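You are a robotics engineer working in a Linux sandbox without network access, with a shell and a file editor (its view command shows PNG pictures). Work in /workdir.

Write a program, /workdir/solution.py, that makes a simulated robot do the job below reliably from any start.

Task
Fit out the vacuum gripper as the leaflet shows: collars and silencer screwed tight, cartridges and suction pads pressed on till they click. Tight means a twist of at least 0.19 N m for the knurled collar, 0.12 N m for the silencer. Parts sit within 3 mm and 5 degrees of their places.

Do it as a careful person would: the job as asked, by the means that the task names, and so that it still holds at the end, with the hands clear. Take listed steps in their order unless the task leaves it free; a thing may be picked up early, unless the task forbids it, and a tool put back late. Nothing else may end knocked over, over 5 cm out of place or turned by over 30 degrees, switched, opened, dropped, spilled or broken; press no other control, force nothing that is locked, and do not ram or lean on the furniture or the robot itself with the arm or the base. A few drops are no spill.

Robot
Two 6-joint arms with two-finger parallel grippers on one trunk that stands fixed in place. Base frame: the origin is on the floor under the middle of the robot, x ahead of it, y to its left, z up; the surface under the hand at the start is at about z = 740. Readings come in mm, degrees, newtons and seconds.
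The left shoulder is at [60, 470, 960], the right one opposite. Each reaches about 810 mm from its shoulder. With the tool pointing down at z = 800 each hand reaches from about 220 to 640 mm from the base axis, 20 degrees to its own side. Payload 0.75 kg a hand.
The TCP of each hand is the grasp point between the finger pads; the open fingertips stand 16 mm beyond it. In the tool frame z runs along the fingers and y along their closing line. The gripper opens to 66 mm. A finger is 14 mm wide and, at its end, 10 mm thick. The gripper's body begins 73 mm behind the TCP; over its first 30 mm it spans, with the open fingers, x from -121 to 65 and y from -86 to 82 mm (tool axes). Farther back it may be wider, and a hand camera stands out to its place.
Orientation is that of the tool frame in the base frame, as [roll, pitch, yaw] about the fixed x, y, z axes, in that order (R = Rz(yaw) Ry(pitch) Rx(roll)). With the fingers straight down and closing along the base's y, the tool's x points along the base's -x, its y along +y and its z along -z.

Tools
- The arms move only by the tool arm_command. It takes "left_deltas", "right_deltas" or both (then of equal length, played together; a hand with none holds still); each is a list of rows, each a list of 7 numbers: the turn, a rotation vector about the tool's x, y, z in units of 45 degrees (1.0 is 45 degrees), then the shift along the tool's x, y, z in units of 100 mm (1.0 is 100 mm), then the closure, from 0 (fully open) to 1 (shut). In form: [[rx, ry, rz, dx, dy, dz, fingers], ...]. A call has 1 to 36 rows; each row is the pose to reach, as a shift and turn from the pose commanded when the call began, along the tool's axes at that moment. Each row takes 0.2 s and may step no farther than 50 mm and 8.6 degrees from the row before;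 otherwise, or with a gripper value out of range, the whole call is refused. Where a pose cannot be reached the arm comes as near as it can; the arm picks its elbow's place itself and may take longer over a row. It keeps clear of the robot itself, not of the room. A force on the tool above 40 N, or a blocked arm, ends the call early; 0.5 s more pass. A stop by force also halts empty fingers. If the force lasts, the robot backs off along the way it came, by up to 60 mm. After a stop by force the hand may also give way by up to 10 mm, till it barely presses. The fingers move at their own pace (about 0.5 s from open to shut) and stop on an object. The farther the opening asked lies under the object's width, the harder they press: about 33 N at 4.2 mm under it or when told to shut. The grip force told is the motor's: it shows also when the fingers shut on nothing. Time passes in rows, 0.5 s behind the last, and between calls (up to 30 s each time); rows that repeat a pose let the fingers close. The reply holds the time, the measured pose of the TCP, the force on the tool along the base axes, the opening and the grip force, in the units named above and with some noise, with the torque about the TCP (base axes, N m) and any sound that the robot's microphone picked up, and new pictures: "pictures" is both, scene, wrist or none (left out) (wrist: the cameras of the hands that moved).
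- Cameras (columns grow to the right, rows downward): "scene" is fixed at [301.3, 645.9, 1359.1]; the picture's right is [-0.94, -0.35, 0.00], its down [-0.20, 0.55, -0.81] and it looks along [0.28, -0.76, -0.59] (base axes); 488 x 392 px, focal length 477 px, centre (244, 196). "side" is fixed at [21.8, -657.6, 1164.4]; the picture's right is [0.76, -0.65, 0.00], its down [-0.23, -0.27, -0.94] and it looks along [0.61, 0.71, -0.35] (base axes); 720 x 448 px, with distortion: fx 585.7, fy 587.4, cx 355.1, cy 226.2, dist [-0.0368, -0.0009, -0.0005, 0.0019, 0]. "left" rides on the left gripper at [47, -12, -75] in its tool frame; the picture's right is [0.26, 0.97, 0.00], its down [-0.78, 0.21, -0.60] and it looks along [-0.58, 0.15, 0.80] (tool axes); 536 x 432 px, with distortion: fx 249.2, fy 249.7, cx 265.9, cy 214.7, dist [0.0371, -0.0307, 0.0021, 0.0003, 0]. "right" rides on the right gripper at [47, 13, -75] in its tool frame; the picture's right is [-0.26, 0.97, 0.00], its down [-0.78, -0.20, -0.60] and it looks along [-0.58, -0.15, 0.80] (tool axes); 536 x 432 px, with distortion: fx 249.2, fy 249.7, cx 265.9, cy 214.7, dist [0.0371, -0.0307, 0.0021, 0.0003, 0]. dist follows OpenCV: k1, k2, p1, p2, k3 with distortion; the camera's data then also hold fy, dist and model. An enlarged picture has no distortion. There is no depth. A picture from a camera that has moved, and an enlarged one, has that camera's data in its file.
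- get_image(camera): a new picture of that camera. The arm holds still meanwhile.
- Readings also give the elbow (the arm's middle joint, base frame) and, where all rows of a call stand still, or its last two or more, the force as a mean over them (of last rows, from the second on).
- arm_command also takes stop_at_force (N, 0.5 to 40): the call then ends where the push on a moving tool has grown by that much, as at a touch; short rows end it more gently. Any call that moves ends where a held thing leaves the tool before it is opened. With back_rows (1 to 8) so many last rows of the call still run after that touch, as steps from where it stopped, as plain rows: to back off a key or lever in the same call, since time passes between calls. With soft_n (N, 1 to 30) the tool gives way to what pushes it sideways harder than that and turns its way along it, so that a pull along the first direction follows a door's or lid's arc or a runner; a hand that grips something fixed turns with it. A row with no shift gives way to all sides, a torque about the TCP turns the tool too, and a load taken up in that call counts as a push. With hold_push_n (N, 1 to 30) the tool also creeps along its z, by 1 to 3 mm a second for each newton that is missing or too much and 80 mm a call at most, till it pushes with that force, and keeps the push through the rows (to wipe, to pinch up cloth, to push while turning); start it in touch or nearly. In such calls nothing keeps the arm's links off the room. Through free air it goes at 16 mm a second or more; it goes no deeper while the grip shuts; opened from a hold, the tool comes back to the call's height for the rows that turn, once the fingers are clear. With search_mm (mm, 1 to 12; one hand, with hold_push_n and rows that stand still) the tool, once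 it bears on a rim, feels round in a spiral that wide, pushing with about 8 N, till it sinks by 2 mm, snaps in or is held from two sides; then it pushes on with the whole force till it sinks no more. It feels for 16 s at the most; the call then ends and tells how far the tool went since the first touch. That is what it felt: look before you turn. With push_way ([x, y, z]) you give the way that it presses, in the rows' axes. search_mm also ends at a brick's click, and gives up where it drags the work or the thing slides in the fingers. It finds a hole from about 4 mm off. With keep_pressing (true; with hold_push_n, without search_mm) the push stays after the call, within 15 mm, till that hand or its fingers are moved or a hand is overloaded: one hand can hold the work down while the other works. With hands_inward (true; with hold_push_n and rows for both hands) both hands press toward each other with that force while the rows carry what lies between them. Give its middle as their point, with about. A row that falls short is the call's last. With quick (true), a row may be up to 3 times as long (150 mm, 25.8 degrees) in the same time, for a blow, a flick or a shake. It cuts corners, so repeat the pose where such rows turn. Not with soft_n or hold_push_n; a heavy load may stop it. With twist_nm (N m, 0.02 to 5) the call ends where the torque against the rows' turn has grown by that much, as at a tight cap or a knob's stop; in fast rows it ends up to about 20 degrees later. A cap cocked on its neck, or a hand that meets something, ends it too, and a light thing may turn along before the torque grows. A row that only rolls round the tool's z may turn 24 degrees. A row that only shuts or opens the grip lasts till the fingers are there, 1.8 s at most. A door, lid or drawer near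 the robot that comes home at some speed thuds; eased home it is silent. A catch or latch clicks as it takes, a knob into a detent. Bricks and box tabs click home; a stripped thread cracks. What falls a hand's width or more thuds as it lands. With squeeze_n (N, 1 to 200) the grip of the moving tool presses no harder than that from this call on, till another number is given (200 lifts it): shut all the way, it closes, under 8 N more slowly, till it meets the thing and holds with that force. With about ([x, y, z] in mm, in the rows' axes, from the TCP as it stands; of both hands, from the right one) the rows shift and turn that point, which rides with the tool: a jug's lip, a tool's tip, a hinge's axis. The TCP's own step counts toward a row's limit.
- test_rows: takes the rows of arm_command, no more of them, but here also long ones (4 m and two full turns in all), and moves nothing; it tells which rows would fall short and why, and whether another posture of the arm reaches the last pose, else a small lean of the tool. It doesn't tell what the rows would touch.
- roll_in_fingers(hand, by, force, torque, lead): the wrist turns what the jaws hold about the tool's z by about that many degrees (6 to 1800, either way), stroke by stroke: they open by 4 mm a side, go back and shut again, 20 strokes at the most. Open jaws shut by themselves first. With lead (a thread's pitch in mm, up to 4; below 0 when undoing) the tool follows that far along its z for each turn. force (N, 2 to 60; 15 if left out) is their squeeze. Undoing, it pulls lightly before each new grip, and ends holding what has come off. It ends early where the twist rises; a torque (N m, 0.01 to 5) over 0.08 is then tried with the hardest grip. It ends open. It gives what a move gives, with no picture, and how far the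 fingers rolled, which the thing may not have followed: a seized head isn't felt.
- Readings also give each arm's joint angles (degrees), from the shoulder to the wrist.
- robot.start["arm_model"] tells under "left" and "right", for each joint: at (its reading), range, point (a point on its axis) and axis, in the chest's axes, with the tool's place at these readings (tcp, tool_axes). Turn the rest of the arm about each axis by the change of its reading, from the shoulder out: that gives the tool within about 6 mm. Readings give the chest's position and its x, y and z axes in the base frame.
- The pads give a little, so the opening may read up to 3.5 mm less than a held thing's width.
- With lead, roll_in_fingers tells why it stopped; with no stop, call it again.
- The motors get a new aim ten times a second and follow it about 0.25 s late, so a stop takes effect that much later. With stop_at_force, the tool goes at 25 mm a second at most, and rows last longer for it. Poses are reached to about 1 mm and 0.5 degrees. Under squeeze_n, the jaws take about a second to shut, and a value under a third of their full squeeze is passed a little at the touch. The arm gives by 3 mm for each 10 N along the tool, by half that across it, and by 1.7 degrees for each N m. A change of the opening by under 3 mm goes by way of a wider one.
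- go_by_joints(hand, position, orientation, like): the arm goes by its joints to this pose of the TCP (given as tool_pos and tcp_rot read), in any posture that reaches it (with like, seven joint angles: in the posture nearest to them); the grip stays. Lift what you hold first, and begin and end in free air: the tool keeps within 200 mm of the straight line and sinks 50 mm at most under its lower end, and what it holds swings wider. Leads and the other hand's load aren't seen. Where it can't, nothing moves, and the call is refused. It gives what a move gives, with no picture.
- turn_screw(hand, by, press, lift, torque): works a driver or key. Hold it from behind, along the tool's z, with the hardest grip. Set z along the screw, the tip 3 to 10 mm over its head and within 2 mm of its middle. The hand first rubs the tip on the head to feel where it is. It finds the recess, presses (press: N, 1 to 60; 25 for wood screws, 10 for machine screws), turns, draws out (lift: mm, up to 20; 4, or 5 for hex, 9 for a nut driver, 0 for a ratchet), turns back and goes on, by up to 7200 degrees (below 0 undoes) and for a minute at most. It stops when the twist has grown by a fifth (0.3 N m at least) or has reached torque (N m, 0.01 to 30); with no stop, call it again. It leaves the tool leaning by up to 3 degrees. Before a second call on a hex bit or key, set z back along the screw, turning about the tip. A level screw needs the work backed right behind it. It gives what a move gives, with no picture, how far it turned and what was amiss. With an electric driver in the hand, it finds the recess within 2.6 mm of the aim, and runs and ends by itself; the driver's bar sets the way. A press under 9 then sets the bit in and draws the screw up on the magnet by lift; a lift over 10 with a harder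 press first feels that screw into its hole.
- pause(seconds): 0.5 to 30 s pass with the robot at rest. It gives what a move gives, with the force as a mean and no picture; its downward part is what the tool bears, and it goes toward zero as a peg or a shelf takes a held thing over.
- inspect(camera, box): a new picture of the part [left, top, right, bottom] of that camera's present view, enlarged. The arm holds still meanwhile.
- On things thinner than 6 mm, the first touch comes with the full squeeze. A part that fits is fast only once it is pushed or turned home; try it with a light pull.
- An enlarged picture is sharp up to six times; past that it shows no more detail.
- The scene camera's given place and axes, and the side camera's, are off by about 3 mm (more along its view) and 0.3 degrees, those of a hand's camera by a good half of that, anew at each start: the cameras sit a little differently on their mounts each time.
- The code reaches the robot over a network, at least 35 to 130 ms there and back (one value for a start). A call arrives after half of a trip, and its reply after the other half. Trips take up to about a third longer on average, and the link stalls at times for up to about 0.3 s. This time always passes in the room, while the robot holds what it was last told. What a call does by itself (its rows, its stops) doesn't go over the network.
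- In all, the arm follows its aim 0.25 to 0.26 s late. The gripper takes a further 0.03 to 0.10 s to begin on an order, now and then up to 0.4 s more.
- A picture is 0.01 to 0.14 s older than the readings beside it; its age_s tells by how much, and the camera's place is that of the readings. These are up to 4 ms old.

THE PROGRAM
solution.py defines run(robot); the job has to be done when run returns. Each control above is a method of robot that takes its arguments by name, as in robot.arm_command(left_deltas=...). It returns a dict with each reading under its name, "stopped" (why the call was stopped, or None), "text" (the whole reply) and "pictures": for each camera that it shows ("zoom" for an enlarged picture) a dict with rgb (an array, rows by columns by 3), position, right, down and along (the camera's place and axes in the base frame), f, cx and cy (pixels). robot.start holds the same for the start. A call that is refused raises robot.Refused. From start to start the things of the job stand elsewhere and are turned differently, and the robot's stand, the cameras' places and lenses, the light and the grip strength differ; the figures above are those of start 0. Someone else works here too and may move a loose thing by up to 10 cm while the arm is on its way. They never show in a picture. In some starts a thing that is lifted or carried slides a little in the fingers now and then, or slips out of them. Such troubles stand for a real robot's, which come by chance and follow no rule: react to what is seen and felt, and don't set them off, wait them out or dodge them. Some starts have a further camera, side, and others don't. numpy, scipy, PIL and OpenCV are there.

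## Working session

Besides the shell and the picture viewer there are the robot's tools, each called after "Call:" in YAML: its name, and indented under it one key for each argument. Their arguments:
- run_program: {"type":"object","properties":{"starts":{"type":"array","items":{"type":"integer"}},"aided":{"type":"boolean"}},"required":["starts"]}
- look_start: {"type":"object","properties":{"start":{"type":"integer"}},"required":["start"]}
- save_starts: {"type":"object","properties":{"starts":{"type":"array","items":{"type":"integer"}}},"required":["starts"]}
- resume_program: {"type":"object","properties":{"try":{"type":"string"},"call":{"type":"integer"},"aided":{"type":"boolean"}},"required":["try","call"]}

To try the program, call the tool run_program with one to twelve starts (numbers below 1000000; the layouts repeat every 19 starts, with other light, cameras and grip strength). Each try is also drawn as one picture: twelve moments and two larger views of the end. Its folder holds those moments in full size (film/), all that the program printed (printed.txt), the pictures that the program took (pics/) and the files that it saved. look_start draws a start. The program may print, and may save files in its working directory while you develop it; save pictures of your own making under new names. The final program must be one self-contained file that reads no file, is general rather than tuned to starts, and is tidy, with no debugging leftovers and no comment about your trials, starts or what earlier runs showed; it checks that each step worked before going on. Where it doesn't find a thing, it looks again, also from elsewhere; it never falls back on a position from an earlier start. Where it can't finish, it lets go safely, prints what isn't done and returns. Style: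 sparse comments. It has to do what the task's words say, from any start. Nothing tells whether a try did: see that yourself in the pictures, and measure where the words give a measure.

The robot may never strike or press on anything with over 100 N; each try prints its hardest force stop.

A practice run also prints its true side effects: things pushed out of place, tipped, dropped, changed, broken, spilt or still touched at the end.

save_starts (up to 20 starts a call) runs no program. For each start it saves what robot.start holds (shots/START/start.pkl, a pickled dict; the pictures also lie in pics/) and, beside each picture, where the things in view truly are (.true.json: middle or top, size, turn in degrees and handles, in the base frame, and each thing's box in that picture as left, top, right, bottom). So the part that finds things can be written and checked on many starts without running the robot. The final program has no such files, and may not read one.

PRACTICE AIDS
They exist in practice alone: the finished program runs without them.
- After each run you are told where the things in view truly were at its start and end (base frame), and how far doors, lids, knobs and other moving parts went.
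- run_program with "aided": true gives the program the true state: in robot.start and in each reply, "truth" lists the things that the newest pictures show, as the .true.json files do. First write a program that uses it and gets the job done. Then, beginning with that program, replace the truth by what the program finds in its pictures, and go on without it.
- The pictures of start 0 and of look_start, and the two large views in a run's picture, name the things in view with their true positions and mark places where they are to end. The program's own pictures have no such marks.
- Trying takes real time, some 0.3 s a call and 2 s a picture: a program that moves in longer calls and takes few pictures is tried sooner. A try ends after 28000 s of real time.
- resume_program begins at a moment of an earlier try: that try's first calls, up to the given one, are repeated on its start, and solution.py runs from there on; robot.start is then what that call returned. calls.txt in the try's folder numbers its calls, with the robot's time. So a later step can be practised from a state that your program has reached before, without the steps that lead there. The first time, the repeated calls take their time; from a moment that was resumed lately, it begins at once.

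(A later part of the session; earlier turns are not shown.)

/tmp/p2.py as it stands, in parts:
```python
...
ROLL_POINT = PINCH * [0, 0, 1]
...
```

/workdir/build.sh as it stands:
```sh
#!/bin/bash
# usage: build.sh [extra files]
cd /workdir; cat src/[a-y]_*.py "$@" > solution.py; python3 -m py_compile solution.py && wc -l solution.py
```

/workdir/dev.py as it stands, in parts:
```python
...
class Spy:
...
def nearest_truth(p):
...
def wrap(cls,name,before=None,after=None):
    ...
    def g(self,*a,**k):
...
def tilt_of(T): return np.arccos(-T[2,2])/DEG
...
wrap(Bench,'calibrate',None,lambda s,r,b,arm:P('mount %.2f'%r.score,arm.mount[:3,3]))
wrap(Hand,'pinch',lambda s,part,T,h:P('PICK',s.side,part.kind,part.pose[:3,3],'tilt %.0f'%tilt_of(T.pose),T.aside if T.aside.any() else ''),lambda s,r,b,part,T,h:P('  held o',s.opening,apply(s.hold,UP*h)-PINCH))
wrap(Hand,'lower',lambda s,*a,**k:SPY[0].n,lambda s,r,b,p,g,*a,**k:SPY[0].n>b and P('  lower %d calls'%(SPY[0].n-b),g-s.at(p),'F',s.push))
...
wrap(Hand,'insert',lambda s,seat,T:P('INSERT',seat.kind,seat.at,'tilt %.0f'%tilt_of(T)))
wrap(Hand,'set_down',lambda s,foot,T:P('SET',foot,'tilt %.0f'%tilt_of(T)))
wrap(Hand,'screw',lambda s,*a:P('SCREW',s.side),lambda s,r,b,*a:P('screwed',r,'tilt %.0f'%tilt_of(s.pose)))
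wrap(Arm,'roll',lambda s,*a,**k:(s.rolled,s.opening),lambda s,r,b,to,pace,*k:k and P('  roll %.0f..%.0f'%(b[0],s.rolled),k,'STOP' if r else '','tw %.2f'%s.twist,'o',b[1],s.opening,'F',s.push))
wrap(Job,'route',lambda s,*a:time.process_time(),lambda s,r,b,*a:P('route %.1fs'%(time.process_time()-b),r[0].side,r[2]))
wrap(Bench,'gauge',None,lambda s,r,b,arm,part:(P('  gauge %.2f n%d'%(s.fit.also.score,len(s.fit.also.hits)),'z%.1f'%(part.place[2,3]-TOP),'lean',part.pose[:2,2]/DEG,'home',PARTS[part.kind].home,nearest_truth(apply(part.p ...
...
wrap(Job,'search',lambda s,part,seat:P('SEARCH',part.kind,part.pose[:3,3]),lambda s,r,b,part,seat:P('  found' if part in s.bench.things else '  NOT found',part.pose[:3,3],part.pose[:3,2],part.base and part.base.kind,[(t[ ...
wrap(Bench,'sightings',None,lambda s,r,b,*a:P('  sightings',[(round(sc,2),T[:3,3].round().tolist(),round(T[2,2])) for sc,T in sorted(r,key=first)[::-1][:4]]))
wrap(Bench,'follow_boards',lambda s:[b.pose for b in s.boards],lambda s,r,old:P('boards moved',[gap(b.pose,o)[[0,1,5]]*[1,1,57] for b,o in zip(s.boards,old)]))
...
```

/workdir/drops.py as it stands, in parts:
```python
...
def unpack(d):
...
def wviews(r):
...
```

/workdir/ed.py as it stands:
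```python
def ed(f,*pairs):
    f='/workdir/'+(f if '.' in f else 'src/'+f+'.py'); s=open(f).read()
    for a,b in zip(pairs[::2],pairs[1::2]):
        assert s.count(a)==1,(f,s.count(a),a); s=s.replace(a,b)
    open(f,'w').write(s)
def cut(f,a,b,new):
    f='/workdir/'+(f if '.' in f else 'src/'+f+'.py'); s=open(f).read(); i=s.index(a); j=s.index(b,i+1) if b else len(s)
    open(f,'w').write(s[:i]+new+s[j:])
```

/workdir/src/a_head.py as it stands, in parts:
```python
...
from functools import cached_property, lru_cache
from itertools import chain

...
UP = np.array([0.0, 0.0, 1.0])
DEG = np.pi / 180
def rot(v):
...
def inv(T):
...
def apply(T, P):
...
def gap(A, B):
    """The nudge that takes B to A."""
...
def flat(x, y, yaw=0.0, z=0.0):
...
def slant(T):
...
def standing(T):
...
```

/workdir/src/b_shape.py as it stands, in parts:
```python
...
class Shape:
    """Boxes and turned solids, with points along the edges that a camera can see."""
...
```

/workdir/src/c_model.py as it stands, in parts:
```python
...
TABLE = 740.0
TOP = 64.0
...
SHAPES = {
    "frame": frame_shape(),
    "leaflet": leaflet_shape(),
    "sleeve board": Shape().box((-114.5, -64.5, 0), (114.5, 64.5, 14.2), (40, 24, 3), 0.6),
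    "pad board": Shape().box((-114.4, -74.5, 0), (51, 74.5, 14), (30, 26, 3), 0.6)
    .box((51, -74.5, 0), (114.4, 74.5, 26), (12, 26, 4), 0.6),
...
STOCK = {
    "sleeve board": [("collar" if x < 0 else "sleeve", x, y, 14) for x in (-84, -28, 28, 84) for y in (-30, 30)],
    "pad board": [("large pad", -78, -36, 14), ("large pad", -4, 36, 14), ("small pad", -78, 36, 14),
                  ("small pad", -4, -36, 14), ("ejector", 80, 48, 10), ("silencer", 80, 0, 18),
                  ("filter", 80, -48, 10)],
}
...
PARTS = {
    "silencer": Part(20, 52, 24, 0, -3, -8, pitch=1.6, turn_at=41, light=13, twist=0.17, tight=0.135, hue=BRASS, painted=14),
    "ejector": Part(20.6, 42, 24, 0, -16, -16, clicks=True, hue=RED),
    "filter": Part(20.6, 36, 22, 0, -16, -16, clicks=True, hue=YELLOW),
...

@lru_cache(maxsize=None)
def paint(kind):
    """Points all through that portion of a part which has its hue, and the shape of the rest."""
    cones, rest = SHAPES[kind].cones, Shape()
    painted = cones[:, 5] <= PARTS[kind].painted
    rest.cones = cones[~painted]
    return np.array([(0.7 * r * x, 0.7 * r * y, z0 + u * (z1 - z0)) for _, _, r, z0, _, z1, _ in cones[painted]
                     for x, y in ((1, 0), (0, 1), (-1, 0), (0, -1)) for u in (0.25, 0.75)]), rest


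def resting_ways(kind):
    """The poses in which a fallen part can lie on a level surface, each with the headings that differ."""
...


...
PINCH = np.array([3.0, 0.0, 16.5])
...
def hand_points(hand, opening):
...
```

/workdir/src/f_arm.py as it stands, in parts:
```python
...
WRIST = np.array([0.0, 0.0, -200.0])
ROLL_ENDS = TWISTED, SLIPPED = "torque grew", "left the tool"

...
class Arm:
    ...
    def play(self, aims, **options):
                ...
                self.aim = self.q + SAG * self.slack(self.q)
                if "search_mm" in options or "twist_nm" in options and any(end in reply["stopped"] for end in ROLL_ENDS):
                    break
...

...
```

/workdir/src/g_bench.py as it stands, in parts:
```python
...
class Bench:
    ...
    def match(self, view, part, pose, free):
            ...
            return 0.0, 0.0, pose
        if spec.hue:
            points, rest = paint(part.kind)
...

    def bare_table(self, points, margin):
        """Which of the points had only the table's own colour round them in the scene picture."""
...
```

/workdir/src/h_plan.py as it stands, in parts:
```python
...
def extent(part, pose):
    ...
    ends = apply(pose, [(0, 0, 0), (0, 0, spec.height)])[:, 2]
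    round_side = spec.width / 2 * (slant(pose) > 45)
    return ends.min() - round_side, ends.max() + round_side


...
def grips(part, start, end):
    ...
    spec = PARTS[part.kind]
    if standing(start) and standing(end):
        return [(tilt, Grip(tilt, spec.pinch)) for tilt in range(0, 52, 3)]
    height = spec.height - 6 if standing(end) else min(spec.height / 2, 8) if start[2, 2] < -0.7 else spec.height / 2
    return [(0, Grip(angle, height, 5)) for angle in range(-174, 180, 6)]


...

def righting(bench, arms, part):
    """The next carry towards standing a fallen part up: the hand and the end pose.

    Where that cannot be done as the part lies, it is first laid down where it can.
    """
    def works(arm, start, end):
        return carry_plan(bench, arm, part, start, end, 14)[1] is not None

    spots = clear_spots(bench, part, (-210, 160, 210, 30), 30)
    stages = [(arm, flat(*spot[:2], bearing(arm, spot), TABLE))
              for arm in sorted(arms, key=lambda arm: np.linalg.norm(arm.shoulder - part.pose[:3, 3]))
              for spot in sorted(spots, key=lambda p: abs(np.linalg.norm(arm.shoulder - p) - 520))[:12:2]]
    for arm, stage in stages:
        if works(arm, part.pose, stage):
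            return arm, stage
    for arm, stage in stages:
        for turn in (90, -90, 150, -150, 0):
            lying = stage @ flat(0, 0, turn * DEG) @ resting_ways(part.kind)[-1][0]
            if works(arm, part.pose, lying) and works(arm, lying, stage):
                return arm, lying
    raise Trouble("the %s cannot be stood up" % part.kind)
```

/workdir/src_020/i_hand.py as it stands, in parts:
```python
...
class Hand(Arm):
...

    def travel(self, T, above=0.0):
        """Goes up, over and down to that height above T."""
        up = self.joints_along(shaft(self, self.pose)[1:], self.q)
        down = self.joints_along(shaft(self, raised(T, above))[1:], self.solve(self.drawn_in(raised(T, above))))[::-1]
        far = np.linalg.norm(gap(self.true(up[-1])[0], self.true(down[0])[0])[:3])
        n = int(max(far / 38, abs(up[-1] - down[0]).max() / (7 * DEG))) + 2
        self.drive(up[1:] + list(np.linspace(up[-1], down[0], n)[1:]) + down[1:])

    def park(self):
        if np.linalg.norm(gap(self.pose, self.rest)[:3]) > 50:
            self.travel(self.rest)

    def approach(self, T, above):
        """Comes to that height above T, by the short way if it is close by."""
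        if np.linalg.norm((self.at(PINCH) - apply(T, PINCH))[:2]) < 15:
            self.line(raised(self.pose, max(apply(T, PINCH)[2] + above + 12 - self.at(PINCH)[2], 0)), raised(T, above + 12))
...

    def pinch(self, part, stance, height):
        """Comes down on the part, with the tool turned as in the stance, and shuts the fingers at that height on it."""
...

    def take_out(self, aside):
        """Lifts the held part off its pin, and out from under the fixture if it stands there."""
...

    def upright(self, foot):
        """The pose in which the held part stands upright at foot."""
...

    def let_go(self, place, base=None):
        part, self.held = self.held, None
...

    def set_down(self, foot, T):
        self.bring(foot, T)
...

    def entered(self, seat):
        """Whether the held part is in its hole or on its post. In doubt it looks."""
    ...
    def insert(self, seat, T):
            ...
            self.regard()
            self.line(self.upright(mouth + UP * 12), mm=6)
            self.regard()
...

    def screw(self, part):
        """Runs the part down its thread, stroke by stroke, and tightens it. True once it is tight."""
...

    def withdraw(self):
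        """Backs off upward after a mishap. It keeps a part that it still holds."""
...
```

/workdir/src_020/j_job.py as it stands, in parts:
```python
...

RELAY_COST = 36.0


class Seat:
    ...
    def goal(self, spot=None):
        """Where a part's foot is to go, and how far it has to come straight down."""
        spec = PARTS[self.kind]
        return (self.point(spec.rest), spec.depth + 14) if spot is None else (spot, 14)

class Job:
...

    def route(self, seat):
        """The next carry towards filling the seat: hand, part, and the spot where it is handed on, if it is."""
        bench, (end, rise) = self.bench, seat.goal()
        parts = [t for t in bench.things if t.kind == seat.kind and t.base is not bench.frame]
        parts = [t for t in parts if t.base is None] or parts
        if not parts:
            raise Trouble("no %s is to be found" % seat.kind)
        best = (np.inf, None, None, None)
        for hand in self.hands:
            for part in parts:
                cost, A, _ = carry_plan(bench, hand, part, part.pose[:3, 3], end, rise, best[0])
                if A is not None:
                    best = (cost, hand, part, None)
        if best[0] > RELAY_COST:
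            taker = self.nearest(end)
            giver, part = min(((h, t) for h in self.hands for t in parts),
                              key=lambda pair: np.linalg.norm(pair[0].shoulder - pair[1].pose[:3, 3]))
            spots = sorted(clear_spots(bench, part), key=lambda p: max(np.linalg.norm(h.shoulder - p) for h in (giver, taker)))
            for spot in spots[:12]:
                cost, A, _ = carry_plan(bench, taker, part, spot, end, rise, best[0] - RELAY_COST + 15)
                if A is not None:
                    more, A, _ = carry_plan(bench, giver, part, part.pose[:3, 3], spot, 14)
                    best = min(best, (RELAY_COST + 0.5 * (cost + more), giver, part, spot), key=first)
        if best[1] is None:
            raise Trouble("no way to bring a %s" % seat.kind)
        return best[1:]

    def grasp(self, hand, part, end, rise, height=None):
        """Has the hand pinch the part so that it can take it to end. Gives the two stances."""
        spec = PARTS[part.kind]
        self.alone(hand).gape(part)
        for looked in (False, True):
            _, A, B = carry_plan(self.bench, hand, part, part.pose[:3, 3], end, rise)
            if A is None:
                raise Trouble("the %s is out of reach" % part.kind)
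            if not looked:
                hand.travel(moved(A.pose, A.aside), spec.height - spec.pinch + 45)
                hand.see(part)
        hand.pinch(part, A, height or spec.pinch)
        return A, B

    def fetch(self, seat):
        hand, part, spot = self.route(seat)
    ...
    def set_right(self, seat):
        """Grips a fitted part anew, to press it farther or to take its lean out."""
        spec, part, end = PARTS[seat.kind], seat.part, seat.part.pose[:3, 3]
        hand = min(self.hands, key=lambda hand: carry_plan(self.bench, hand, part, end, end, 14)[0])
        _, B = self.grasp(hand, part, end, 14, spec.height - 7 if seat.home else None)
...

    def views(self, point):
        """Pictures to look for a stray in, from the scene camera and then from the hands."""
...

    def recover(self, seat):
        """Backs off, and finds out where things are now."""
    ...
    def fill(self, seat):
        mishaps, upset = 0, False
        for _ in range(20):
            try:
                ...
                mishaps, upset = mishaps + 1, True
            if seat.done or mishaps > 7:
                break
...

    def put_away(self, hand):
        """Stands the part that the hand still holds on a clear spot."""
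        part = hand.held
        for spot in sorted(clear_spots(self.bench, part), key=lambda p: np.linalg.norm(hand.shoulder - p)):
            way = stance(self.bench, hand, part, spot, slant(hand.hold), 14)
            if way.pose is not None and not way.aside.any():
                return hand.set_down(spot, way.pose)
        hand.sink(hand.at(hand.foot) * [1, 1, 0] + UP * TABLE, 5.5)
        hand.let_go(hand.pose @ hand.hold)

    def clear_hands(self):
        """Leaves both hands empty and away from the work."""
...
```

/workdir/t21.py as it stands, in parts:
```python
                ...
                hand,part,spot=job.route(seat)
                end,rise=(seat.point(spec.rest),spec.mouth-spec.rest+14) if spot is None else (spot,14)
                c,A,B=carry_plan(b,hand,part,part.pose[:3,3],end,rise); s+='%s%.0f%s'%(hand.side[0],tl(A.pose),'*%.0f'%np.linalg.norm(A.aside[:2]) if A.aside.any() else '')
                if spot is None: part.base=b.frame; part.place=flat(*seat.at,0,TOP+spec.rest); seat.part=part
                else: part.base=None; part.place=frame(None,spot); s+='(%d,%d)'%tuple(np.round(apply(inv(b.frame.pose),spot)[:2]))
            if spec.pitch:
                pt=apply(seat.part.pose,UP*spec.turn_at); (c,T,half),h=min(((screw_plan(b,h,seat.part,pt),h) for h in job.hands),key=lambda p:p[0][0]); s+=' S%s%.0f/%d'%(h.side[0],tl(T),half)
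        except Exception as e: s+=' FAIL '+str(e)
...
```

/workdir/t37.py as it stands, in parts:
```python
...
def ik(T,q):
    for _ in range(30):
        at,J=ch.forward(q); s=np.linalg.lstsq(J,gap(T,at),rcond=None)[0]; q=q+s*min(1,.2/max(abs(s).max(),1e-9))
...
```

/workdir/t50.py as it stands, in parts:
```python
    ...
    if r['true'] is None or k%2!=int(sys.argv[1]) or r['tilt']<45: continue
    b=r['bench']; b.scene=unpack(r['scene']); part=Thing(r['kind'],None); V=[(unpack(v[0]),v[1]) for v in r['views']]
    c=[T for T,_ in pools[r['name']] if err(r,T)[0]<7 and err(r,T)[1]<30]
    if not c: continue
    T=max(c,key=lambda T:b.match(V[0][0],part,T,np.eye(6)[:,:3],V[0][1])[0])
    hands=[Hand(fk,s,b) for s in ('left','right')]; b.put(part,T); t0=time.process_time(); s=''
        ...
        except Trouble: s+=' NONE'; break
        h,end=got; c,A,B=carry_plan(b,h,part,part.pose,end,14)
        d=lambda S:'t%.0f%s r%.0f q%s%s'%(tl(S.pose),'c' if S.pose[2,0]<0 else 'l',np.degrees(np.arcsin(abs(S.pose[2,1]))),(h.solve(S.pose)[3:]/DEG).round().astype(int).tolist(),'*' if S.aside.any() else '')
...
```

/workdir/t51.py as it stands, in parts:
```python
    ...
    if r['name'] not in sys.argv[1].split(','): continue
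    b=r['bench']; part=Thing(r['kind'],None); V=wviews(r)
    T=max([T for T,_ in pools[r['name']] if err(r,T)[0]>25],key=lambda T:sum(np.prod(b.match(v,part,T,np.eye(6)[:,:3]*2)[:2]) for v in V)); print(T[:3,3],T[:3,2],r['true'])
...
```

View /workdir/v/a.png

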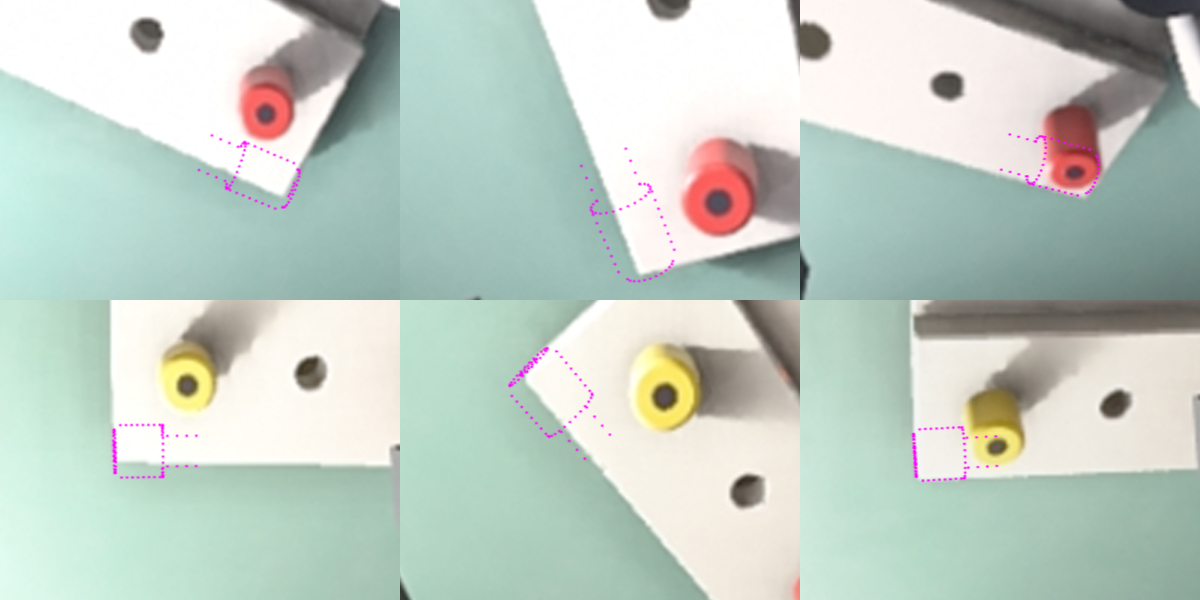

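```bash
cd /workdir; cat > /tmp/p7.py <<'E'
import sys; sys.path.insert(0,'/workdir')
from ed import *
cut('c_model','@lru_cache(maxsize=None)\ndef paint','def resting_ways','''@lru_cache(maxsize=None)
def innards(kind):
    """Points all through a part, and the shape of that portion of it which lacks its hue."""
    cones, plain = SHAPES[kind].cones, Shape()
    plain.cones = cones[cones[:, 5] > PARTS[kind].painted]
    return np.array([(0.7 * r * x, 0.7 * r * y, z0 + u * (z1 - z0)) for _, _, r, z0, _, z1, _ in cones
                     for x, y in ((1, 0), (0, 1), (-1, 0), (0, -1)) for u in (0.25, 0.75)]), plain


''')
cut('g_bench','        if spec.hue:','    def bare_table','''        points, plain = innards(part.kind)
        P = apply(fit.poses[0], points)
        painted = P[fit.visible(P, screens + [(plain, fit.poses[0])])]
        if spec.hue and len(painted) > 2:
            score += 0.5 * (view.tinted(spec.hue, apply(inv(view.pose), painted)).mean() - 0.8)
        sharp = view.focal[0] / np.linalg.norm(middle - view.pose[:3, 3])
        return score, min(len(fit.hits) / 45, 3 * fit.visible(P, screens).mean(), 1) * min(sharp, 1) ** 2, fit.poses[0]

''')
# ---- planning
ed('h_plan','''    round_side = spec.width / 2 * (slant(pose) > 45)''','''    round_side = spec.width / 2 * np.sin(slant(pose) * DEG)''',
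'''    if standing(start) and standing(end):
''','''    if standing(start) and standing(end):
''')
cut('h_plan','def righting',None,'''def righting(bench, arms, part):
    """The next carry towards standing a fallen part up: the hand and the end pose.

    Where that cannot be done as the part lies, it is first laid down where it can.
    """
    spec, pose = PARTS[part.kind], part.pose
    starts = [pose] + [pose @ spec.upside_down] * spec.reversible
    leaning = frame(rot((0, spec.topples * DEG, 0)), UP * spec.width / 2 * np.sin(spec.topples * DEG))

    def works(arm, start, end):
        return carry_plan(bench, arm, part, start, end, 14)[1] is not None

    def poses(stage, rest):
        turns = (90, -90, 150, -150, 0) if slant(rest) > 1 else (0,)
        return [stage @ flat(0, 0, turn * DEG) @ rest for turn in turns]

    spots = clear_spots(bench, part, (-210, 160, 210, 30), 30)
    stages = [(arm, flat(*spot[:2], bearing(arm, spot), TABLE))
              for arm in sorted(arms, key=lambda arm: np.linalg.norm(arm.shoulder - pose[:3, 3]))
              for spot in sorted(spots, key=lambda p: abs(np.linalg.norm(arm.shoulder - p) - 520))[:12:2]]
    for rest in [leaning, spec.lying] + [spec.upside_down] * (slant(pose) < 45):
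        for arm, stage in stages:
            for start, end in product(starts, poses(stage, rest)):
                if works(arm, start, end) and (rest is not spec.lying or any(works(arm, end, up) for up in poses(stage, leaning))):
                    part.place = start
                    return arm, end
    raise Trouble("the %s cannot be stood up" % part.kind)


''')
ed('h_plan','''    spec, pose = PARTS[part.kind], part.pose
    starts''','''    spec, pose = PARTS[part.kind], part.pose
    lying = spec.lying
    starts''','[leaning, spec.lying]','[leaning, lying]','rest is not spec.lying','rest is not lying')
ed('a_head','import chain','import chain, product')
# ---- hand
cut('i_hand','    def travel(','    def park','''    def travel(self, T, above=0.0):
        """Goes up, over and down to that height above T."""
        up = self.joints_along(shaft(self, self.pose)[1:], self.q)
        down = self.joints_along(shaft(self, raised(T, above))[1:], self.solve(self.drawn_in(raised(T, above))))[::-1]
        far = np.linalg.norm(gap(self.true(up[-1])[0], self.true(down[0])[0])[:3])
        n = int(max(far / 38, abs(up[-1] - down[0]).max() / (7 * DEG))) + 2
        self.drive(up[1:] + [self.aloft(q) for q in np.linspace(up[-1], down[0], n)[1:]] + down[1:])

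    def aloft(self, q):
        """The joint angles q, or those of a higher pose if the hand dips too low there."""
        T = self.true(q)[0]
        dip = TRAVEL - 20 - apply(T, hand_points(self.side, SPAN)[0])[:, 2].min()
        return self.solve(self.drawn_in(raised(T, dip)), q) if dip > 0 else q

''')
cut('i_hand','    def pinch(','    def take_out','''    def pinch(self, part, stance):
        """Comes down on the part, with the tool turned as in the stance, and shuts the fingers on it."""
        point = apply(part.pose, stance.point)
        over = extent(part, part.pose)[1] - point[2]
        self.line(pinch_pose(point + stance.aside * [1, 1, 0] + UP * (over + 14), stance.pose[:3, :3]))
        self.see(part)
        point = apply(part.pose, stance.point)
        self.lower(PINCH, point + (stance.aside if stance.aside.any() else UP * (over + 3)), 1.8)
        self.lower(PINCH, point)
        self.ease()
        self.fingers(0, squeeze_n=200)
        if not self.grips(part):
            self.bench.lose(part)
            raise Trouble("the fingers did not close on the %s" % part.kind)
        hold, middle = inv(self.pose) @ part.pose, UP * stance.point[2]
        R = rot(np.cross(hold[:3, 2], hold[:3, 2] * [1, 0, 1]) * (slant(part.pose) > 45)) @ hold[:3, :3]
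        self.held, self.hold = part, pinch_pose(apply(hold, middle) * [1, 0, 1], R, middle)
        self.bench.things.remove(part)
        self.clicked = False

''')
cut('i_hand','    def upright(','    def let_go','''    def aligned(self, foot, axis=UP):
        """The pose in which the held part lies along that axis from foot."""
        R = rot(np.cross((self.pose @ self.hold)[:3, 2], axis)) @ self.pose[:3, :3]
        return pinch_pose(foot, R, self.foot)

    def bring(self, foot, T, axis=UP):
        """Carries the part to just above foot."""
        self.travel(pinch_pose(foot, T[:3, :3], self.foot), 38)
        self.regard()
        self.line(self.aligned(foot + UP * 14, axis), mm=8)
        self.regard()

''')
cut('i_hand','    def set_down(','    def entered','''    def set_down(self, end, T):
        """Leaves the held part on the table in that pose."""
        foot = end[:3, 3]
        self.bring(foot, T, end[:3, 2])
        self.lower(self.foot, foot + UP * 3, 3)
        self.sink(foot, 5.5)
        self.ease()
        x, y, _ = self.at(self.foot)
        self.let_go(flat(x, y, 0, TABLE) if standing(end) else frame(end[:3, :3], (x, y, foot[2])))

''')
ed('i_hand','self.line(self.upright(mouth + UP * 12), mm=6)','self.line(self.aligned(mouth + UP * 12), mm=6)')
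cut('i_hand','    def screw(','    def withdraw','''    def centre(self, point, clearance):
        """Brings the open fingers round that point of a part, from above if they have strayed from it."""
        if np.linalg.norm((point - self.at(ROLL_POINT))[:2]) > 7:
            self.lift(point[2] + clearance - self.at(ROLL_POINT)[2])
            self.lower(ROLL_POINT, point + UP * clearance, 2)
        self.lower(ROLL_POINT, point, 1.4, 6)

    def screw(self, part):
        """Runs the part down its thread with a light grip, and tightens it with a firm one. True once it is tight."""
        spec = PARTS[part.kind]
        _, T, half, opening = screw_plan(self.bench, self, part, apply(part.pose, UP * spec.turn_at))
        clearance = spec.height - spec.turn_at + 14
        self.closure = 1 - opening / SPAN
        self.approach(T, clearance)
        if not self.bench.gauge(self, part):
            self.see(part)
        firm, twist, stops = False, spec.twist, 0
        for stroke in range(int(spec.turns * 360 / half) + 14):
            if stroke:
                self.roll(-50 if firm else -half, 23)
            self.centre(apply(part.pose, UP * spec.turn_at), clearance)
            self.fingers(0, squeeze_n=200 if firm else spec.light)
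            if not self.grips(part):
                raise Trouble("the fingers did not close on the %s" % part.kind)
            start = self.rolled
            ended = self.roll(-5, 3, twist) if firm else self.roll(half, 15, 0.4 * spec.twist)
            part.place[2, 3] = max(part.place[2, 3] - (self.rolled - start) / 380 * spec.pitch, TOP + spec.home)
            if firm and TWISTED in ended:
                stops += 1
            elif firm:
                firm, twist = False, max(0.88 * twist, spec.tight)
            else:
                firm = bool(ended) or part.place[2, 3] <= TOP + spec.home
            self.fingers(opening)
            off = (apply(part.pose, UP * spec.turn_at) - self.at(ROLL_POINT)) * [1, 1, 0]
            if np.linalg.norm(off) > 3.5:
                self.lower(ROLL_POINT, self.at(ROLL_POINT) + off, 2, 4)
            if stops > 1:
                break
        self.roll(0, 23)
        return stops > 1

''')
ed('f_arm','''ROLL_ENDS = TWISTED, SLIPPED = "torque grew", "left the tool"''','''TWISTED, SLIPPED = "torque grew", "left the tool"''',
'any(end in reply["stopped"] for end in ROLL_ENDS)','any(end in reply["stopped"] for end in (TWISTED, SLIPPED))')
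# ---- job
ed('j_job','''        """Where a part's foot is to go, and how far it has to come straight down."""''','''        """The pose that a part is to be taken to, and how far it has to come straight down."""''',
'''        return (self.point(spec.rest), spec.depth + 14) if spot is None else (spot, 14)''','''        return (flat(0, 0, 0, spec.rest) @ frame(None, self.point(0)), spec.depth + 14) if spot is None else (spot, 14)'''.replace("flat(0, 0, 0, spec.rest) @ frame(None, self.point(0))","frame(None, self.point(spec.rest))"))
cut('j_job','    def route(','    def fetch','''    def route(self, seat):
        """The next carry towards filling the seat: hand, part, and its pose on the table if it is to be put there."""
        bench, (end, rise) = self.bench, seat.goal()
        parts = [t for t in bench.things if t.kind == seat.kind and t.base is not bench.frame]
        parts = [t for t in parts if t.base is None] or parts
        if not parts:
            raise Trouble("no %s is to be found" % seat.kind)
        if not standing(parts[0].pose):
            hand, spot = righting(bench, self.hands, parts[0])
            return hand, parts[0], spot
        best = (np.inf, None, None, None)
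        for hand in self.hands:
            for part in parts:
                cost, A, _ = carry_plan(bench, hand, part, part.pose, end, rise, best[0])
                if A is not None:
                    best = (cost, hand, part, None)
        if best[0] > RELAY_COST:
            taker = self.nearest(end[:3, 3])
            giver, part = min(product(self.hands, parts), key=lambda pair: np.linalg.norm(pair[0].shoulder - pair[1].pose[:3, 3]))
            spots = sorted(clear_spots(bench, part), key=lambda p: max(np.linalg.norm(h.shoulder - p) for h in (giver, taker)))
            for spot in (frame(None, p) for p in spots[:12]):
                cost, A, _ = carry_plan(bench, taker, part, spot, end, rise, best[0] - RELAY_COST + 15)
                if A is not None:
                    more, A, _ = carry_plan(bench, giver, part, part.pose, spot, 14)
                    best = min(best, (RELAY_COST + 0.5 * (cost + more), giver, part, spot), key=first)
        if best[1] is None:
            raise Trouble("no way to bring a %s" % seat.kind)
        return best[1:]

    def grasp(self, hand, part, end, rise, height=None):
        """Has the hand pinch the part so that it can take it to end. Gives the two stances."""
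        self.alone(hand).gape(part)
        for looked in (False, True):
            _, A, B = carry_plan(self.bench, hand, part, part.pose, end, rise)
            if A is None:
                raise Trouble("the %s is out of reach" % part.kind)
            if not looked:
                over = extent(part, part.pose)[1] - apply(A.pose, PINCH)[2]
                hand.travel(moved(A.pose, A.aside), over + (45 if slant(A.pose) < 45 else 28))
                hand.see(part)
        if height:
            A.point = UP * height
        hand.pinch(part, A)
        return A, B

''')
ed('j_job','''seat.part, seat.part.pose[:3, 3]
''','''seat.part, seat.part.pose
''')
cut('j_job','    def views(','    def recover','''    def peer(self, point, turn=0, back=15):
        """A picture of that point from the nearest hand."""
        hand = self.alone(self.nearest(point))
        heading = bearing(hand, point) + turn * DEG
        hand.closure = 0.0
        hand.travel(pinch_pose(point * [1, 1, 0] + rot(UP * heading) @ (-back, 0, TRAVEL), lean(heading, 0)))
        view = hand.picture()
        self.bench.look(hand, view)
        view.pose = hand.pose @ hand.mount
        return view

    def sweep(self, point):
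        """Pictures to look for a stray in, from the scene camera and then from the hands."""
        around = [point + 230 * rot(UP * a * DEG)[0] for a in range(0, 360, 60)]
        yield self.bench.close_up(point), point, 160
        yield self.peer(point), point, 100
        for p in around:
            yield self.bench.close_up(p), p, 160
        for turn in (40, -40):
            middle = self.bench.frame.pose[:3, 3]
            yield self.peer(middle, turn, 200), middle, 130
        for p in around[::2] + around[1::2]:
            yield self.peer((2 * p + point) / 3), (2 * p + point) / 3, 100

    def search(self, part, seat):
        """Finds a part again: on a pin or in a hole, or wherever it has come to lie."""
        stray = Stray(self.bench, part, seat)
        for sight in self.sweep(part.pose[:3, 3] * [1, 1, 0] + UP * TABLE):
            stray.weigh(*sight)
            while stray.best.worth > 0.42 and stray.best.peers < len(PEERS):
                point, way = stray.best.middle, PEERS[stray.best.peers]
                stray.weigh(self.peer(point, *way), point * [1, 1, 0] + UP * TABLE, 50, peering=True)
                if stray.best.peers > 1 and stray.best.worth > 0.62:
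                    break
            if stray.best.peers > 1 and stray.best.worth > 0.52:
                break
        if stray.best.peers and stray.best.worth > 0.42:
            self.bench.put(part, stray.best.place, stray.best.base)
            if part.base is self.bench.frame:
                seat.part = part

''')
ed('j_job','''RELAY_COST = 36.0
''','''RELAY_COST = 36.0
PEERS = [(0, 15), (30, 130), (-30, 70)]
''','for _ in range(20):','for _ in range(30):','mishaps > 7','mishaps > 9')
cut('j_job','    def put_away(','    def clear_hands','''    def put_away(self, hand):
        """Stands the part that the hand still holds on a clear spot."""
        part, grip = hand.held, Grip(slant(hand.hold), PARTS[hand.held.kind].pinch)
        for spot in sorted(clear_spots(self.bench, part), key=lambda p: np.linalg.norm(hand.shoulder - p)):
            way = stance(self.bench, hand, part, frame(None, spot), grip, 14)
            if way.pose is not None and standing(hand.pose @ hand.hold):
                return hand.set_down(frame(None, spot), way.pose)
        hand.sink(hand.at(hand.foot) * [1, 1, 0] + UP * TABLE, 5.5)
        hand.let_go(hand.pose @ hand.hold)

''')
open('/workdir/src/h_stray.py','w').write('''# ---------------------------------------------------------------- looking for a stray part

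class Guess(Thing):
    """A pose that a stray part may have, with the marks that pictures give it."""

    def __init__(self, kind, place, base=None):
        super().__init__(kind, place, base)
        self.marks, self.peers = [(0.3, 0.3)], 0

    @property
    def middle(self):
        return apply(self.pose, UP * PARTS[self.kind].height / 2)

    @property
    def worth(self):
        scores, weights = np.transpose(self.marks)
        return scores @ weights / weights.sum() + 0.06 * (self.base is not None)


class Stray:
    """All the guesses at where a part is, each weighed in all the pictures."""

    def __init__(self, bench, part, seat):
        self.bench, self.part, self.views = bench, part, []
        self.guesses = [Guess(kind, flat(x, y, 0, z), board)
                        for board in bench.boards for kind, x, y, z in STOCK[board.kind] if kind == part.kind]
        if part.kind == seat.kind:
            self.guesses.append(Guess(part.kind, flat(*seat.at, 0, TOP + PARTS[part.kind].rest), bench.frame))

    @property
    def best(self):
        return max(self.guesses, key=lambda guess: guess.worth)

    def mark(self, guess, view):
        score, weight, pose = self.bench.match(view, self.part, guess.pose, np.eye(6)[:, :3] * 2)
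        if not guess.base and not view.fingers:
            score -= 0.4 * self.bench.unchanged(self.part, pose)
        guess.marks.append((score, weight * (1 if view.fingers else 0.5)))

    def weigh(self, view, centre, span, peering=False):
        """Takes in a picture, which may also suggest new guesses within span of centre."""
        for pose in self.bench.sightings(view, self.part, centre, span)[:5]:
            guess = Guess(self.part.kind, pose)
            guess.peers = max((g.peers for g in self.guesses if np.linalg.norm(g.middle - guess.middle) < 40), default=0)
            self.guesses.append(guess)
            for earlier in self.views:
                self.mark(guess, earlier)
        self.views.append(view)
        for guess in self.guesses:
            self.mark(guess, view)
            guess.peers += peering and np.linalg.norm((guess.middle - centre)[:2]) < 40


''')
E
python3 /tmp/p7.py; (python3 t45.py 0 & python3 t45.py 1; wait); (python3 t46.py 0 > o1.txt & python3 t46.py 1 > o2.txt; wait); cat o1.txt o2.txt | grep -E '!!' | cut -c1-140; (timeout 400 python3 t50.py 0 > o1.txt 2>&1 & timeout 400 python3 t50.py 1 > o2.txt 2>&1; wait); cat o1.txt o2.txt | grep -E "NONE|collar|sleeve| 180 |Error|File"
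```

```text
!! 102.0 silence 784 0 | 0.55 s-1 [0.54 0.58 0.61] w2.5 d4 a0 | 0.54 s3 [0.52 0.55 0.64] w2.6 d9 a0
!! 103.3 silence 784 0 | 0.60 s-1 [0.62 0.59 0.71] w2.5 d2 a0 | 0.61 s0 [0.64 0.61 0.69] w2.6 d9 a0
!! 104.4 large p 759 33 | -- | 0.41 s1 [0.46 0.   0.43] w1.1 d26 a57
!! 104.6 filter 768 0 | -- | 0.73 s-1 [0.82 0.78 0.77] w2.4 d16 a0
!! 106.2 small p 772 0 | 0.70 s-1 [0.71 0.75 0.78] w2.5 d4 a0 | 0.70 s3 [0.72 0.74 0.77] w2.4 d10 a0
!! 106.4 silence 784 0 | 0.46 s-1 [0.42 0.42 0.62] w2.5 d3 a0 | 0.48 s3 [0.42 0.43 0.65] w2.6 d11 a0
!! 107.1 silence 750 91 | -- | 0.58 s0 [0.8 0.6 0. ] w1.1 d13 a1
!! 110.2 collar 746 0 | -- | 0.30 s0 [0. 0. 0.] w0.0 d68 a90
!! 104.1 silence 784 0 | 0.55 s-1 [0.4  0.62 0.67] w2.5 d1 a0 | 0.53 s0 [0.43 0.58 0.65] w2.6 d9 a0
!! 104.5 collar 764 23 | -- | 0.68 s3 [0.86 0.64 0.74] w2.3 d13 a23
  File "/workdir/t50.py", line 11, in <module>
  File "/workdir/t50.py", line 11, in <lambda>
TypeError: Bench.match() takes 5 positional arguments but 6 were given
  File "/workdir/t50.py", line 11, in <module>
  File "/workdir/t50.py", line 11, in <lambda>
TypeError: Bench.match() takes 5 positional arguments but 6 were given
```

```bash
cd /workdir; python3 - <<'E'
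from ed import *
ed('h_stray','''            self.guesses.append(Guess(part.kind, flat(*seat.at, 0, TOP + PARTS[part.kind].rest), bench.frame))
''','''            heights = {PARTS[part.kind].rest, PARTS[part.kind].home}
            self.guesses += [Guess(part.kind, flat(*seat.at, 0, TOP + height), bench.frame) for height in heights]
''')
ed('t50.py',"V=[(unpack(v[0]),v[1]) for v in r['views']]","V=wviews(r)","b.match(V[0][0],part,T,np.eye(6)[:,:3],V[0][1])[0]","b.match(V[0],part,T,np.eye(6)[:,:3])[0]")
ed('t21.py',"end,rise=(seat.point(spec.rest),spec.mouth-spec.rest+14) if spot is None else (spot,14)","end,rise=seat.goal(spot)","part.pose[:3,3],end","part.pose,end","part.place=frame(None,spot); s+='(%d,%d)'%tuple(np.round(apply(inv(b.frame.pose),spot)[:2]))","part.place=spot; s+='()'","(c,T,half),h","(c,T,half,op),h","s+=' S%s%.0f/%d'%(h.side[0],tl(T),half)","s+=' S%s%.0f%s%s'%(h.side[0],tl(T),'' if half==140 else '/%d'%half,'n'*int(op<spec.width+15))")
E
(timeout 280 python3 t50.py 0 > o1.txt 2>&1 & timeout 280 python3 t50.py 1 > o2.txt 2>&1; wait); cat o1.txt o2.txt | grep -E "NONE|collar|sleeve| 180 |Error|File"
```

```text
  File "/workdir/t50.py", line 14, in <module>
  File "/workdir/src/h_plan.py", line 179, in righting
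TypeError: can't multiply sequence by non-int of type 'numpy.bool'
  File "/workdir/t50.py", line 14, in <module>
  File "/workdir/src/h_plan.py", line 179, in righting
TypeError: can't multiply sequence by non-int of type 'numpy.bool'
```

```bash
cd /workdir; (timeout 560 python3 t21.py 0 1 2 3 4 5 6 7 8 9 > o1.txt 2>&1 & timeout 560 python3 t21.py 10 11 12 13 14 15 16 17 18 > o2.txt 2>&1; wait); cat o1.txt o2.txt | sed 's/ | /|/g'
```

```text
0 29s sil r27 Sl17|eje r12()l12|fil r18|sle l15|sle l12|sle l18()r21|sle l30|col l15 Sl12|col l0 Sl0|col l0()r21 Sr18|col l30 Sr0|lar r0()l18|lar r0()l6|sma r21|sma r3
1 10s sil r15 Sl1|eje r21|fil r12|sle l0|sle l0|sle l33|sle l18|col l0 Sl0|col l0 Sl0|col l33 Sr0|col l18 Sr0|lar r0()l0|lar r24|sma r3|sma r9
2 26s sil r30 Sl17|eje r33()l12|fil r24|sle l15|sle l0|sle l15()r24|sle l30|col l15 Sl12|col l0 Sl0|col l0()r24 Sr19|col l30 Sr0|lar r0()l18|lar r9()l0|sma r24|sma r6
3 25s sil r30 Sl15|eje r30()l12|fil r21|sle l15|sle l0|sle l0()r24|sle l27|col l15 Sl11|col l0 Sl0|col l48 Sr20|col l27 Sr0|lar r0()l15|lar r42|sma r24|sma r9
4 13s sil r0 Sr0|eje r0|fil r0|sle l12|sle l0|sle l0()r0|sle l0()r0|col l12 Sl8|col l0 Sl0|col r15 Sr0|col r24 Sr0|lar r18|lar r3|sma r0|sma r0
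5 26s sil r27 Sl16|eje r27()l12|fil r18|sle l15|sle l0|sle l0()r21|sle l27|col l15 Sl11|col l0 Sl0|col l0()r21 Sr18|col l30 Sr0|lar r0()l15|lar r6()l0|sma r21|sma r3
6 29s sil r30 Sl19|eje r6()l12|fil r21|sle l18|sle l12|sle l24()r24|sle l30|col l18 Sl13|col l0 Sl0|col l0()r24 Sr20|col l30 Sr0|lar r0()l18|lar r6()l3|sma r24|sma r6
7 13s sil r0 Sr0|eje r3|fil r0|sle l0|sle l0|sle l0()r0|sle l21|col l0 Sl0|col l0 Sl0|col l33 Sr0|col l21 Sr0|lar r21|lar r9|sma r0|sma r0
8 30s sil r27 Sl17|eje r3()l12|fil r18|sle l15|sle l0|sle l12()r21|sle l30|col l15 Sl12|col l0 Sl0|col l0()r21 Sr17|col l30 Sr0|lar r0()l18|lar r3()l3|sma r21|sma r3
9 25s sil r27 Sl19|eje r18()l15|fil r18|sle l18|sle l0|sle l0()r24|sle l30|col l18 Sl14|col l0 Sl0|col l0()r24 Sr19|col l33 Sr0|lar r0()l18|lar r6()l0|sma r24|sma r3
10 29s sil r27 Sl17|eje r9()l12|fil r18|sle l18|sle l9|sle l24()r21|sle l30|col l18 Sl12|col l0 Sl0|col l0()r21 Sr17|col l30 Sr0|lar r0()l18|lar r0()l6|sma r21|sma r3
11 28s sil r27 Sl18|eje r21()l12|fil r18|sle l18|sle l3|sle l24*14()r24|sle l30|col l18 Sl13|col l0 Sl0|col l0()r24 Sr19|col l30 Sr0|lar r0()l18|lar r6()l3|sma r24|sma r3
12 5s sil r30 Sl0|eje r21()l0|fil r24|sle l0|sle l0|sle l9|sle l12|col l0 Sl0|col l0 Sl0|col l9 Sl5|col l0 Sl0|lar l33|lar l39|sma r24|sma r9
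13 25s sil r27 Sl18|eje r24()l12|fil r21|sle l18|sle l0|sle l0()r21|sle l30|col l18 Sl13|col l0 Sl0|col l51 Sr18|col l30 Sr0|lar r0()l18|lar r6()l0|sma r24|sma r3
14 27s sil r27 Sl17|eje r24()l12|fil r18|sle l15|sle l0|sle l0()r21|sle l30|col l15 Sl11|col l0 Sl0|col l0()r21 Sr18|col l30 Sr0|lar r0()l15|lar r6()l0|sma r21|sma r3
15 10s sil r0 Sr0|eje r0|fil r0|sle r9|sle l3|sle r18|sle r33|col r0 Sr0|col l3 Sl0|col r0 Sr0|col r18 Sr0|lar r0|lar r0|sma r0|sma r0
16 11s sil r27 Sl0|eje r18()l0|fil r18|sle l0|sle l0|sle l27|sle l12|col l0 Sl0|col l0 Sl0|col l27 Sr14|col l12 Sr0|lar r0()l0|lar r3()l0|sma r18|sma r12
17 33s sil r36 Sl17|eje r39()l12|fil r33|sle l15|sle l0|sle l0()r21|sle l30|col l15 Sl12|col l0 Sl0|col l0()r21 Sr18|col l30 Sr0|lar r0()l18|lar r36|sma r21|sma r6
18 27s sil r27 Sl17|eje r9()l12|fil r18|sle l15|sle l0|sle l0()r21|sle l30|col l15 Sl12|col l0 Sl0|col l6()r21 Sr17|col l30 Sr0|lar r0()l18|lar r6()l0|sma r21|sma r3
```

```bash
cd /workdir; python3 - <<'E'
from ed import *
ed('h_plan','[spec.upside_down] * (slant(pose) < 45)','([spec.upside_down] if slant(pose) < 45 else [])',
'return [(tilt, Grip(tilt, spec.pinch)) for tilt','return [(tilt + 2 * max(tilt - 39, 0), Grip(tilt, spec.pinch)) for tilt')
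ed('dev.py',"lambda s,part,T,h:P('PICK',s.side,part.kind,part.pose[:3,3],'tilt %.0f'%tilt_of(T.pose),T.aside if T.aside.any() else ''),lambda s,r,b,part,T,h:P('  held o',s.opening,apply(s.hold,UP*h)-PINCH))",
"lambda s,part,T:P('PICK',s.side,part.kind,part.pose[:3,3],'tilt %.0f'%tilt_of(T.pose),T.aside if T.aside.any() else '','' if standing(part.pose) else ('axis',part.pose[:3,2],'q',s.q/DEG)),lambda s,r,b,part,T:P('  held o',s.opening,apply(s.hold,T.point)-PINCH))",
"lambda s,foot,T:P('SET',foot,'tilt %.0f'%tilt_of(T)))","lambda s,end,T:P('SET',end[:3,3],'slant %.0f'%slant(end),'tilt %.0f'%tilt_of(T)))",
"'STOP' if r else ''","r[r.find(':')+2:][:14] and 'STOP '+r[r.find(':')+2:][:14]",
"r[0].side,r[2]))","r[0].side,r[2] is not None and r[2][:3,3]))",
"wrap(Bench,'sightings',None,lambda s,r,b,*a:P('  sightings',[(round(sc,2),T[:3,3].round().tolist(),round(T[2,2])) for sc,T in sorted(r,key=first)[::-1][:4]]))",
"wrap(Stray,'weigh',lambda s,*a,**k:time.process_time(),lambda s,r,b,v,*a,**k:P('  weigh %.0fs'%(time.process_time()-b),'wrist' if v.fingers else 'zoom',[('%.2f'%g.worth,int(g.peers),g.middle.round().astype(int).tolist(),round(g.pose[2,2]),'B'*bool(g.base)) for g in sorted(s.guesses,key=lambda g:-g.worth)[:3]]))")
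E
cat > e12.py <<'E'

def main(robot):
    rng=np.random.default_rng(int(abs(robot.start['left_tool_pos'][0]*1000+robot.start['right_tool_pos'][1]*10)))
    job=Job(robot); job.prepare(); b=job.bench
    for kind in rng.permutation(list(PARTS)):
        kind=str(kind); seats=[s for s in job.seats if s.kind==kind]; seat=seats[rng.integers(len(seats))]; P('=====',kind)
        try:
            parts=[t for t in b.things if t.kind==kind]; part=parts[rng.integers(len(parts))]
            hand=job.nearest(part.pose[:3,3]); A,B=job.grasp(hand,part,part.pose,14); hand.take_out(A.aside); hand.lift(15)
            R=hand.pose[:3,:3]@rot([0,-(rng.choice([25,40]) if kind in('collar','sleeve') else 20)*DEG*(1 if slant(hand.pose)<20 else -0.6),0]); a=rng.uniform(0,6.3)
            hand.line(pinch_pose(hand.at(PINCH)+np.r_[np.cos(a),np.sin(a),0]*rng.uniform(8,20),R))
            hand.fingers(PARTS[kind].width+10); robot.pause(seconds=2); hand.fingers(0)
        except job.faults as why:
            job.report(why); job.clear_hands(); continue
        upset=True
        for k in range(9):
            try:
                if upset: job.recover(seat); upset=False
                if part not in b.things and not any(h.held for h in job.hands): break
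                if part in b.things and standing(part.pose): break
                job.step(seat)
            except job.faults as why:
                job.report(why); upset=True
        try:
            for h in job.hands: h.withdraw()
            job.peer(part.pose[:3,3])
        except job.faults as why: job.report(why)
        P('RESULT',kind,'steps',k,part in b.things,nearest_truth(apply(part.pose,UP*PARTS[kind].height/2)))
        job.clear_hands()
E
./build.sh dev.py e12.py; (timeout 280 python3 t50.py 0 > o1.txt 2>&1 & timeout 280 python3 t50.py 1 > o2.txt 2>&1; wait); cat o1.txt o2.txt | grep -E "NONE|collar|sleeve| 180 |Error|File"
```

```text
1983 solution.py
100.6 ejector [660, 54, 750] 90 ax149 10s  NONE
103.5 collar [410, 56, 752] 90 ax117 2s  | l h4 t18l r0 q[-15, 81, -53] > t44c r0 q[-45, 70, 132] [386, 141]
104.0 sleeve [526, 256, 763] 90 ax122 0s  | l h13 t42l r0 q[59, 49, 61] > t36c r0 q[-39, 66, 125] [381, 122]
104.2 small p [441, -74, 758] 180 ax-136 81s  | r h12 t36l r0 q[-60, 19, -98]* > t36l r0 q[62, 29, 81] [381, -58] | r h13 t6c r0 q[7, 63, -101] > t6c r0 q[7, 63, -101] [381, -58] | r h13 t6c r0 q[7, 63, -101] > t6c r0 q[7, 63, -101] [381, -58]
115.1 sleeve [289, -71, 749] 90 ax68 1s  | r h13 t36l r0 q[-29, 80, -43] > t42c r0 q[-43, 71, 127] [290, -41]
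100.1 silence [580, -120, 750] 91 ax-47 16s  NONE
101.0 filter [604, -52, 751] 90 ax-90 8s  NONE
102.1 collar [227, -110, 752] 90 ax104 1s  | r h2 t48c r0 q[-59, 59, 144] > t14l r0 q[18, 53, 73] [243, -39]
102.3 large p [353, -167, 762] 92 ax79 15s  NONE
102.5 sleeve [516, 206, 749] 90 ax132 0s  | l h13 t36l r0 q[57, 39, 73] > t42c r0 q[-43, 71, 128] [242, 21]
104.3 ejector [658, 143, 751] 90 ax-96 8s  NONE
105.0 silence [551, -98, 750] 91 ax-53 12s  NONE
105.2 sleeve [631, 193, 763] 90 ax-173 1s  | l h13 t30l r0 q[-9, 28, -165] > t48c r2 q[-57, 63, 136] [417, 170]
106.1 large p [399, 44, 758] 180 ax-38 14s  | l h13 t6c r0 q[-3, 75, 150] > t6c r0 q[-7, 56, 90] [390, 104] | l h13 t6c r0 q[-7, 56, 90] > t6c r0 q[-7, 56, 90] [390, 104] | l h13 t6c r0 q[-7, 56, 90] > t6c r0 q[-7, 56, 90] [390, 104]
107.6 ejector [532, -2, 751] 90 ax40 20s  NONE
110.1 large p [635, -237, 758] 180 ax-112 4s  | r h11 t54c r0 q[61, 64, -108] > t38l r12 q[-21, 92, -11] [239, -57] | r h28 t30l r0 q[73, 20, 72] > t60c r0 q[-38, 105, 143] [241, -75]
```

```bash
cd /workdir; python3 - <<'E'
from ed import *
ed('h_plan','''    height = spec.height - 6 if standing(end) else min(spec.height / 2, 8) if start[2, 2] < -0.7 else spec.height / 2
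''','''    height = spec.height - 6 if standing(end) else spec.height / 2
''')
cut('h_plan','def righting',None,'''def righting(bench, arms, part):
    """The next carry towards standing a fallen part up: the hand and the end pose.

    A part goes from upside down to lying to upright. Where there is no way to the next of these, it is first
    moved, as it lies, to where there is one.
    """
    spec, pose = PARTS[part.kind], part.pose
    leaning = frame(rot((0, spec.topples * DEG, 0)), UP * spec.width / 2 * np.sin(spec.topples * DEG))
    now, then = (spec.lying, leaning) if slant(pose) > 45 else (spec.upside_down, spec.lying)

    def ends(arm, start, stage, rest):
        turns = (90, -90, 150, -150, 45, -45, 0) if slant(rest) > 1 else (0,)
        poses = (stage @ flat(0, 0, turn * DEG) @ rest for turn in turns)
        return (end for end in poses if carry_plan(bench, arm, part, start, end, 14)[1])

    spots = clear_spots(bench, part, (-210, 160, 210, 30), 30)
    stages = [(arm, flat(*spot[:2], bearing(arm, spot), TABLE))
              for arm in sorted(arms, key=lambda arm: np.linalg.norm(arm.shoulder - pose[:3, 3]))
              for spot in sorted(spots, key=lambda p: abs(np.linalg.norm(arm.shoulder - p) - 520))[:12:2]]
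    for rest, (arm, stage), start in product((then, now), stages, [pose] + [pose @ spec.upside_down] * spec.reversible):
        for end in ends(arm, start, stage, rest):
            if rest is then or next(ends(arm, end, stage, then), None) is not None:
                part.place = start
                return arm, end
    raise Trouble("the %s cannot be stood up" % part.kind)


''')
E
(timeout 500 python3 t50.py 0 > o1.txt 2>&1 & timeout 500 python3 t50.py 1 > o2.txt 2>&1; wait); cat o1.txt o2.txt | grep -E "NONE| 180 |Error|File"; ./build.sh dev.py e12.py
```

```text
100.6 ejector [660, 54, 750] 90 ax149 10s  NONE
104.2 small p [441, -74, 758] 180 ax-136 38s  NONE
100.1 silence [580, -120, 750] 91 ax-47 20s  NONE
101.0 filter [604, -52, 751] 90 ax-90 11s  NONE
102.3 large p [353, -167, 762] 92 ax79 20s  NONE
104.3 ejector [658, 143, 751] 90 ax-96 11s  NONE
105.0 silence [551, -98, 750] 91 ax-53 15s  NONE
106.1 large p [399, 44, 758] 180 ax-38 2s  | l h21 t48c r0 q[-47, 81, 119] > t42l r0 q[-42, 73, -53] [377, 92] | l h17 t6c r0 q[7, 56, -96] > t6c r0 q[-7, 56, 96] [403, 116] | l h27 t42l r0 q[-42, 74, -53] > t48c r0 q[-79, 43, 130] [390, 104]
107.6 ejector [532, -2, 751] 90 ax40 22s  NONE
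110.1 large p [635, -237, 758] 180 ax-112 5s  | r h21 t48c r0 q[55, 62, -103] > t42l r0 q[-44, 67, -45] [224, -67] | r h18 t0c r0 q[0, 47, 89] > t0c r0 q[0, 47, -90] [257, -82] | r h27 t42l r0 q[-43, 68, -45] > t48c r0 q[-26, 101, 149] [241, -75]
1980 solution.py
```

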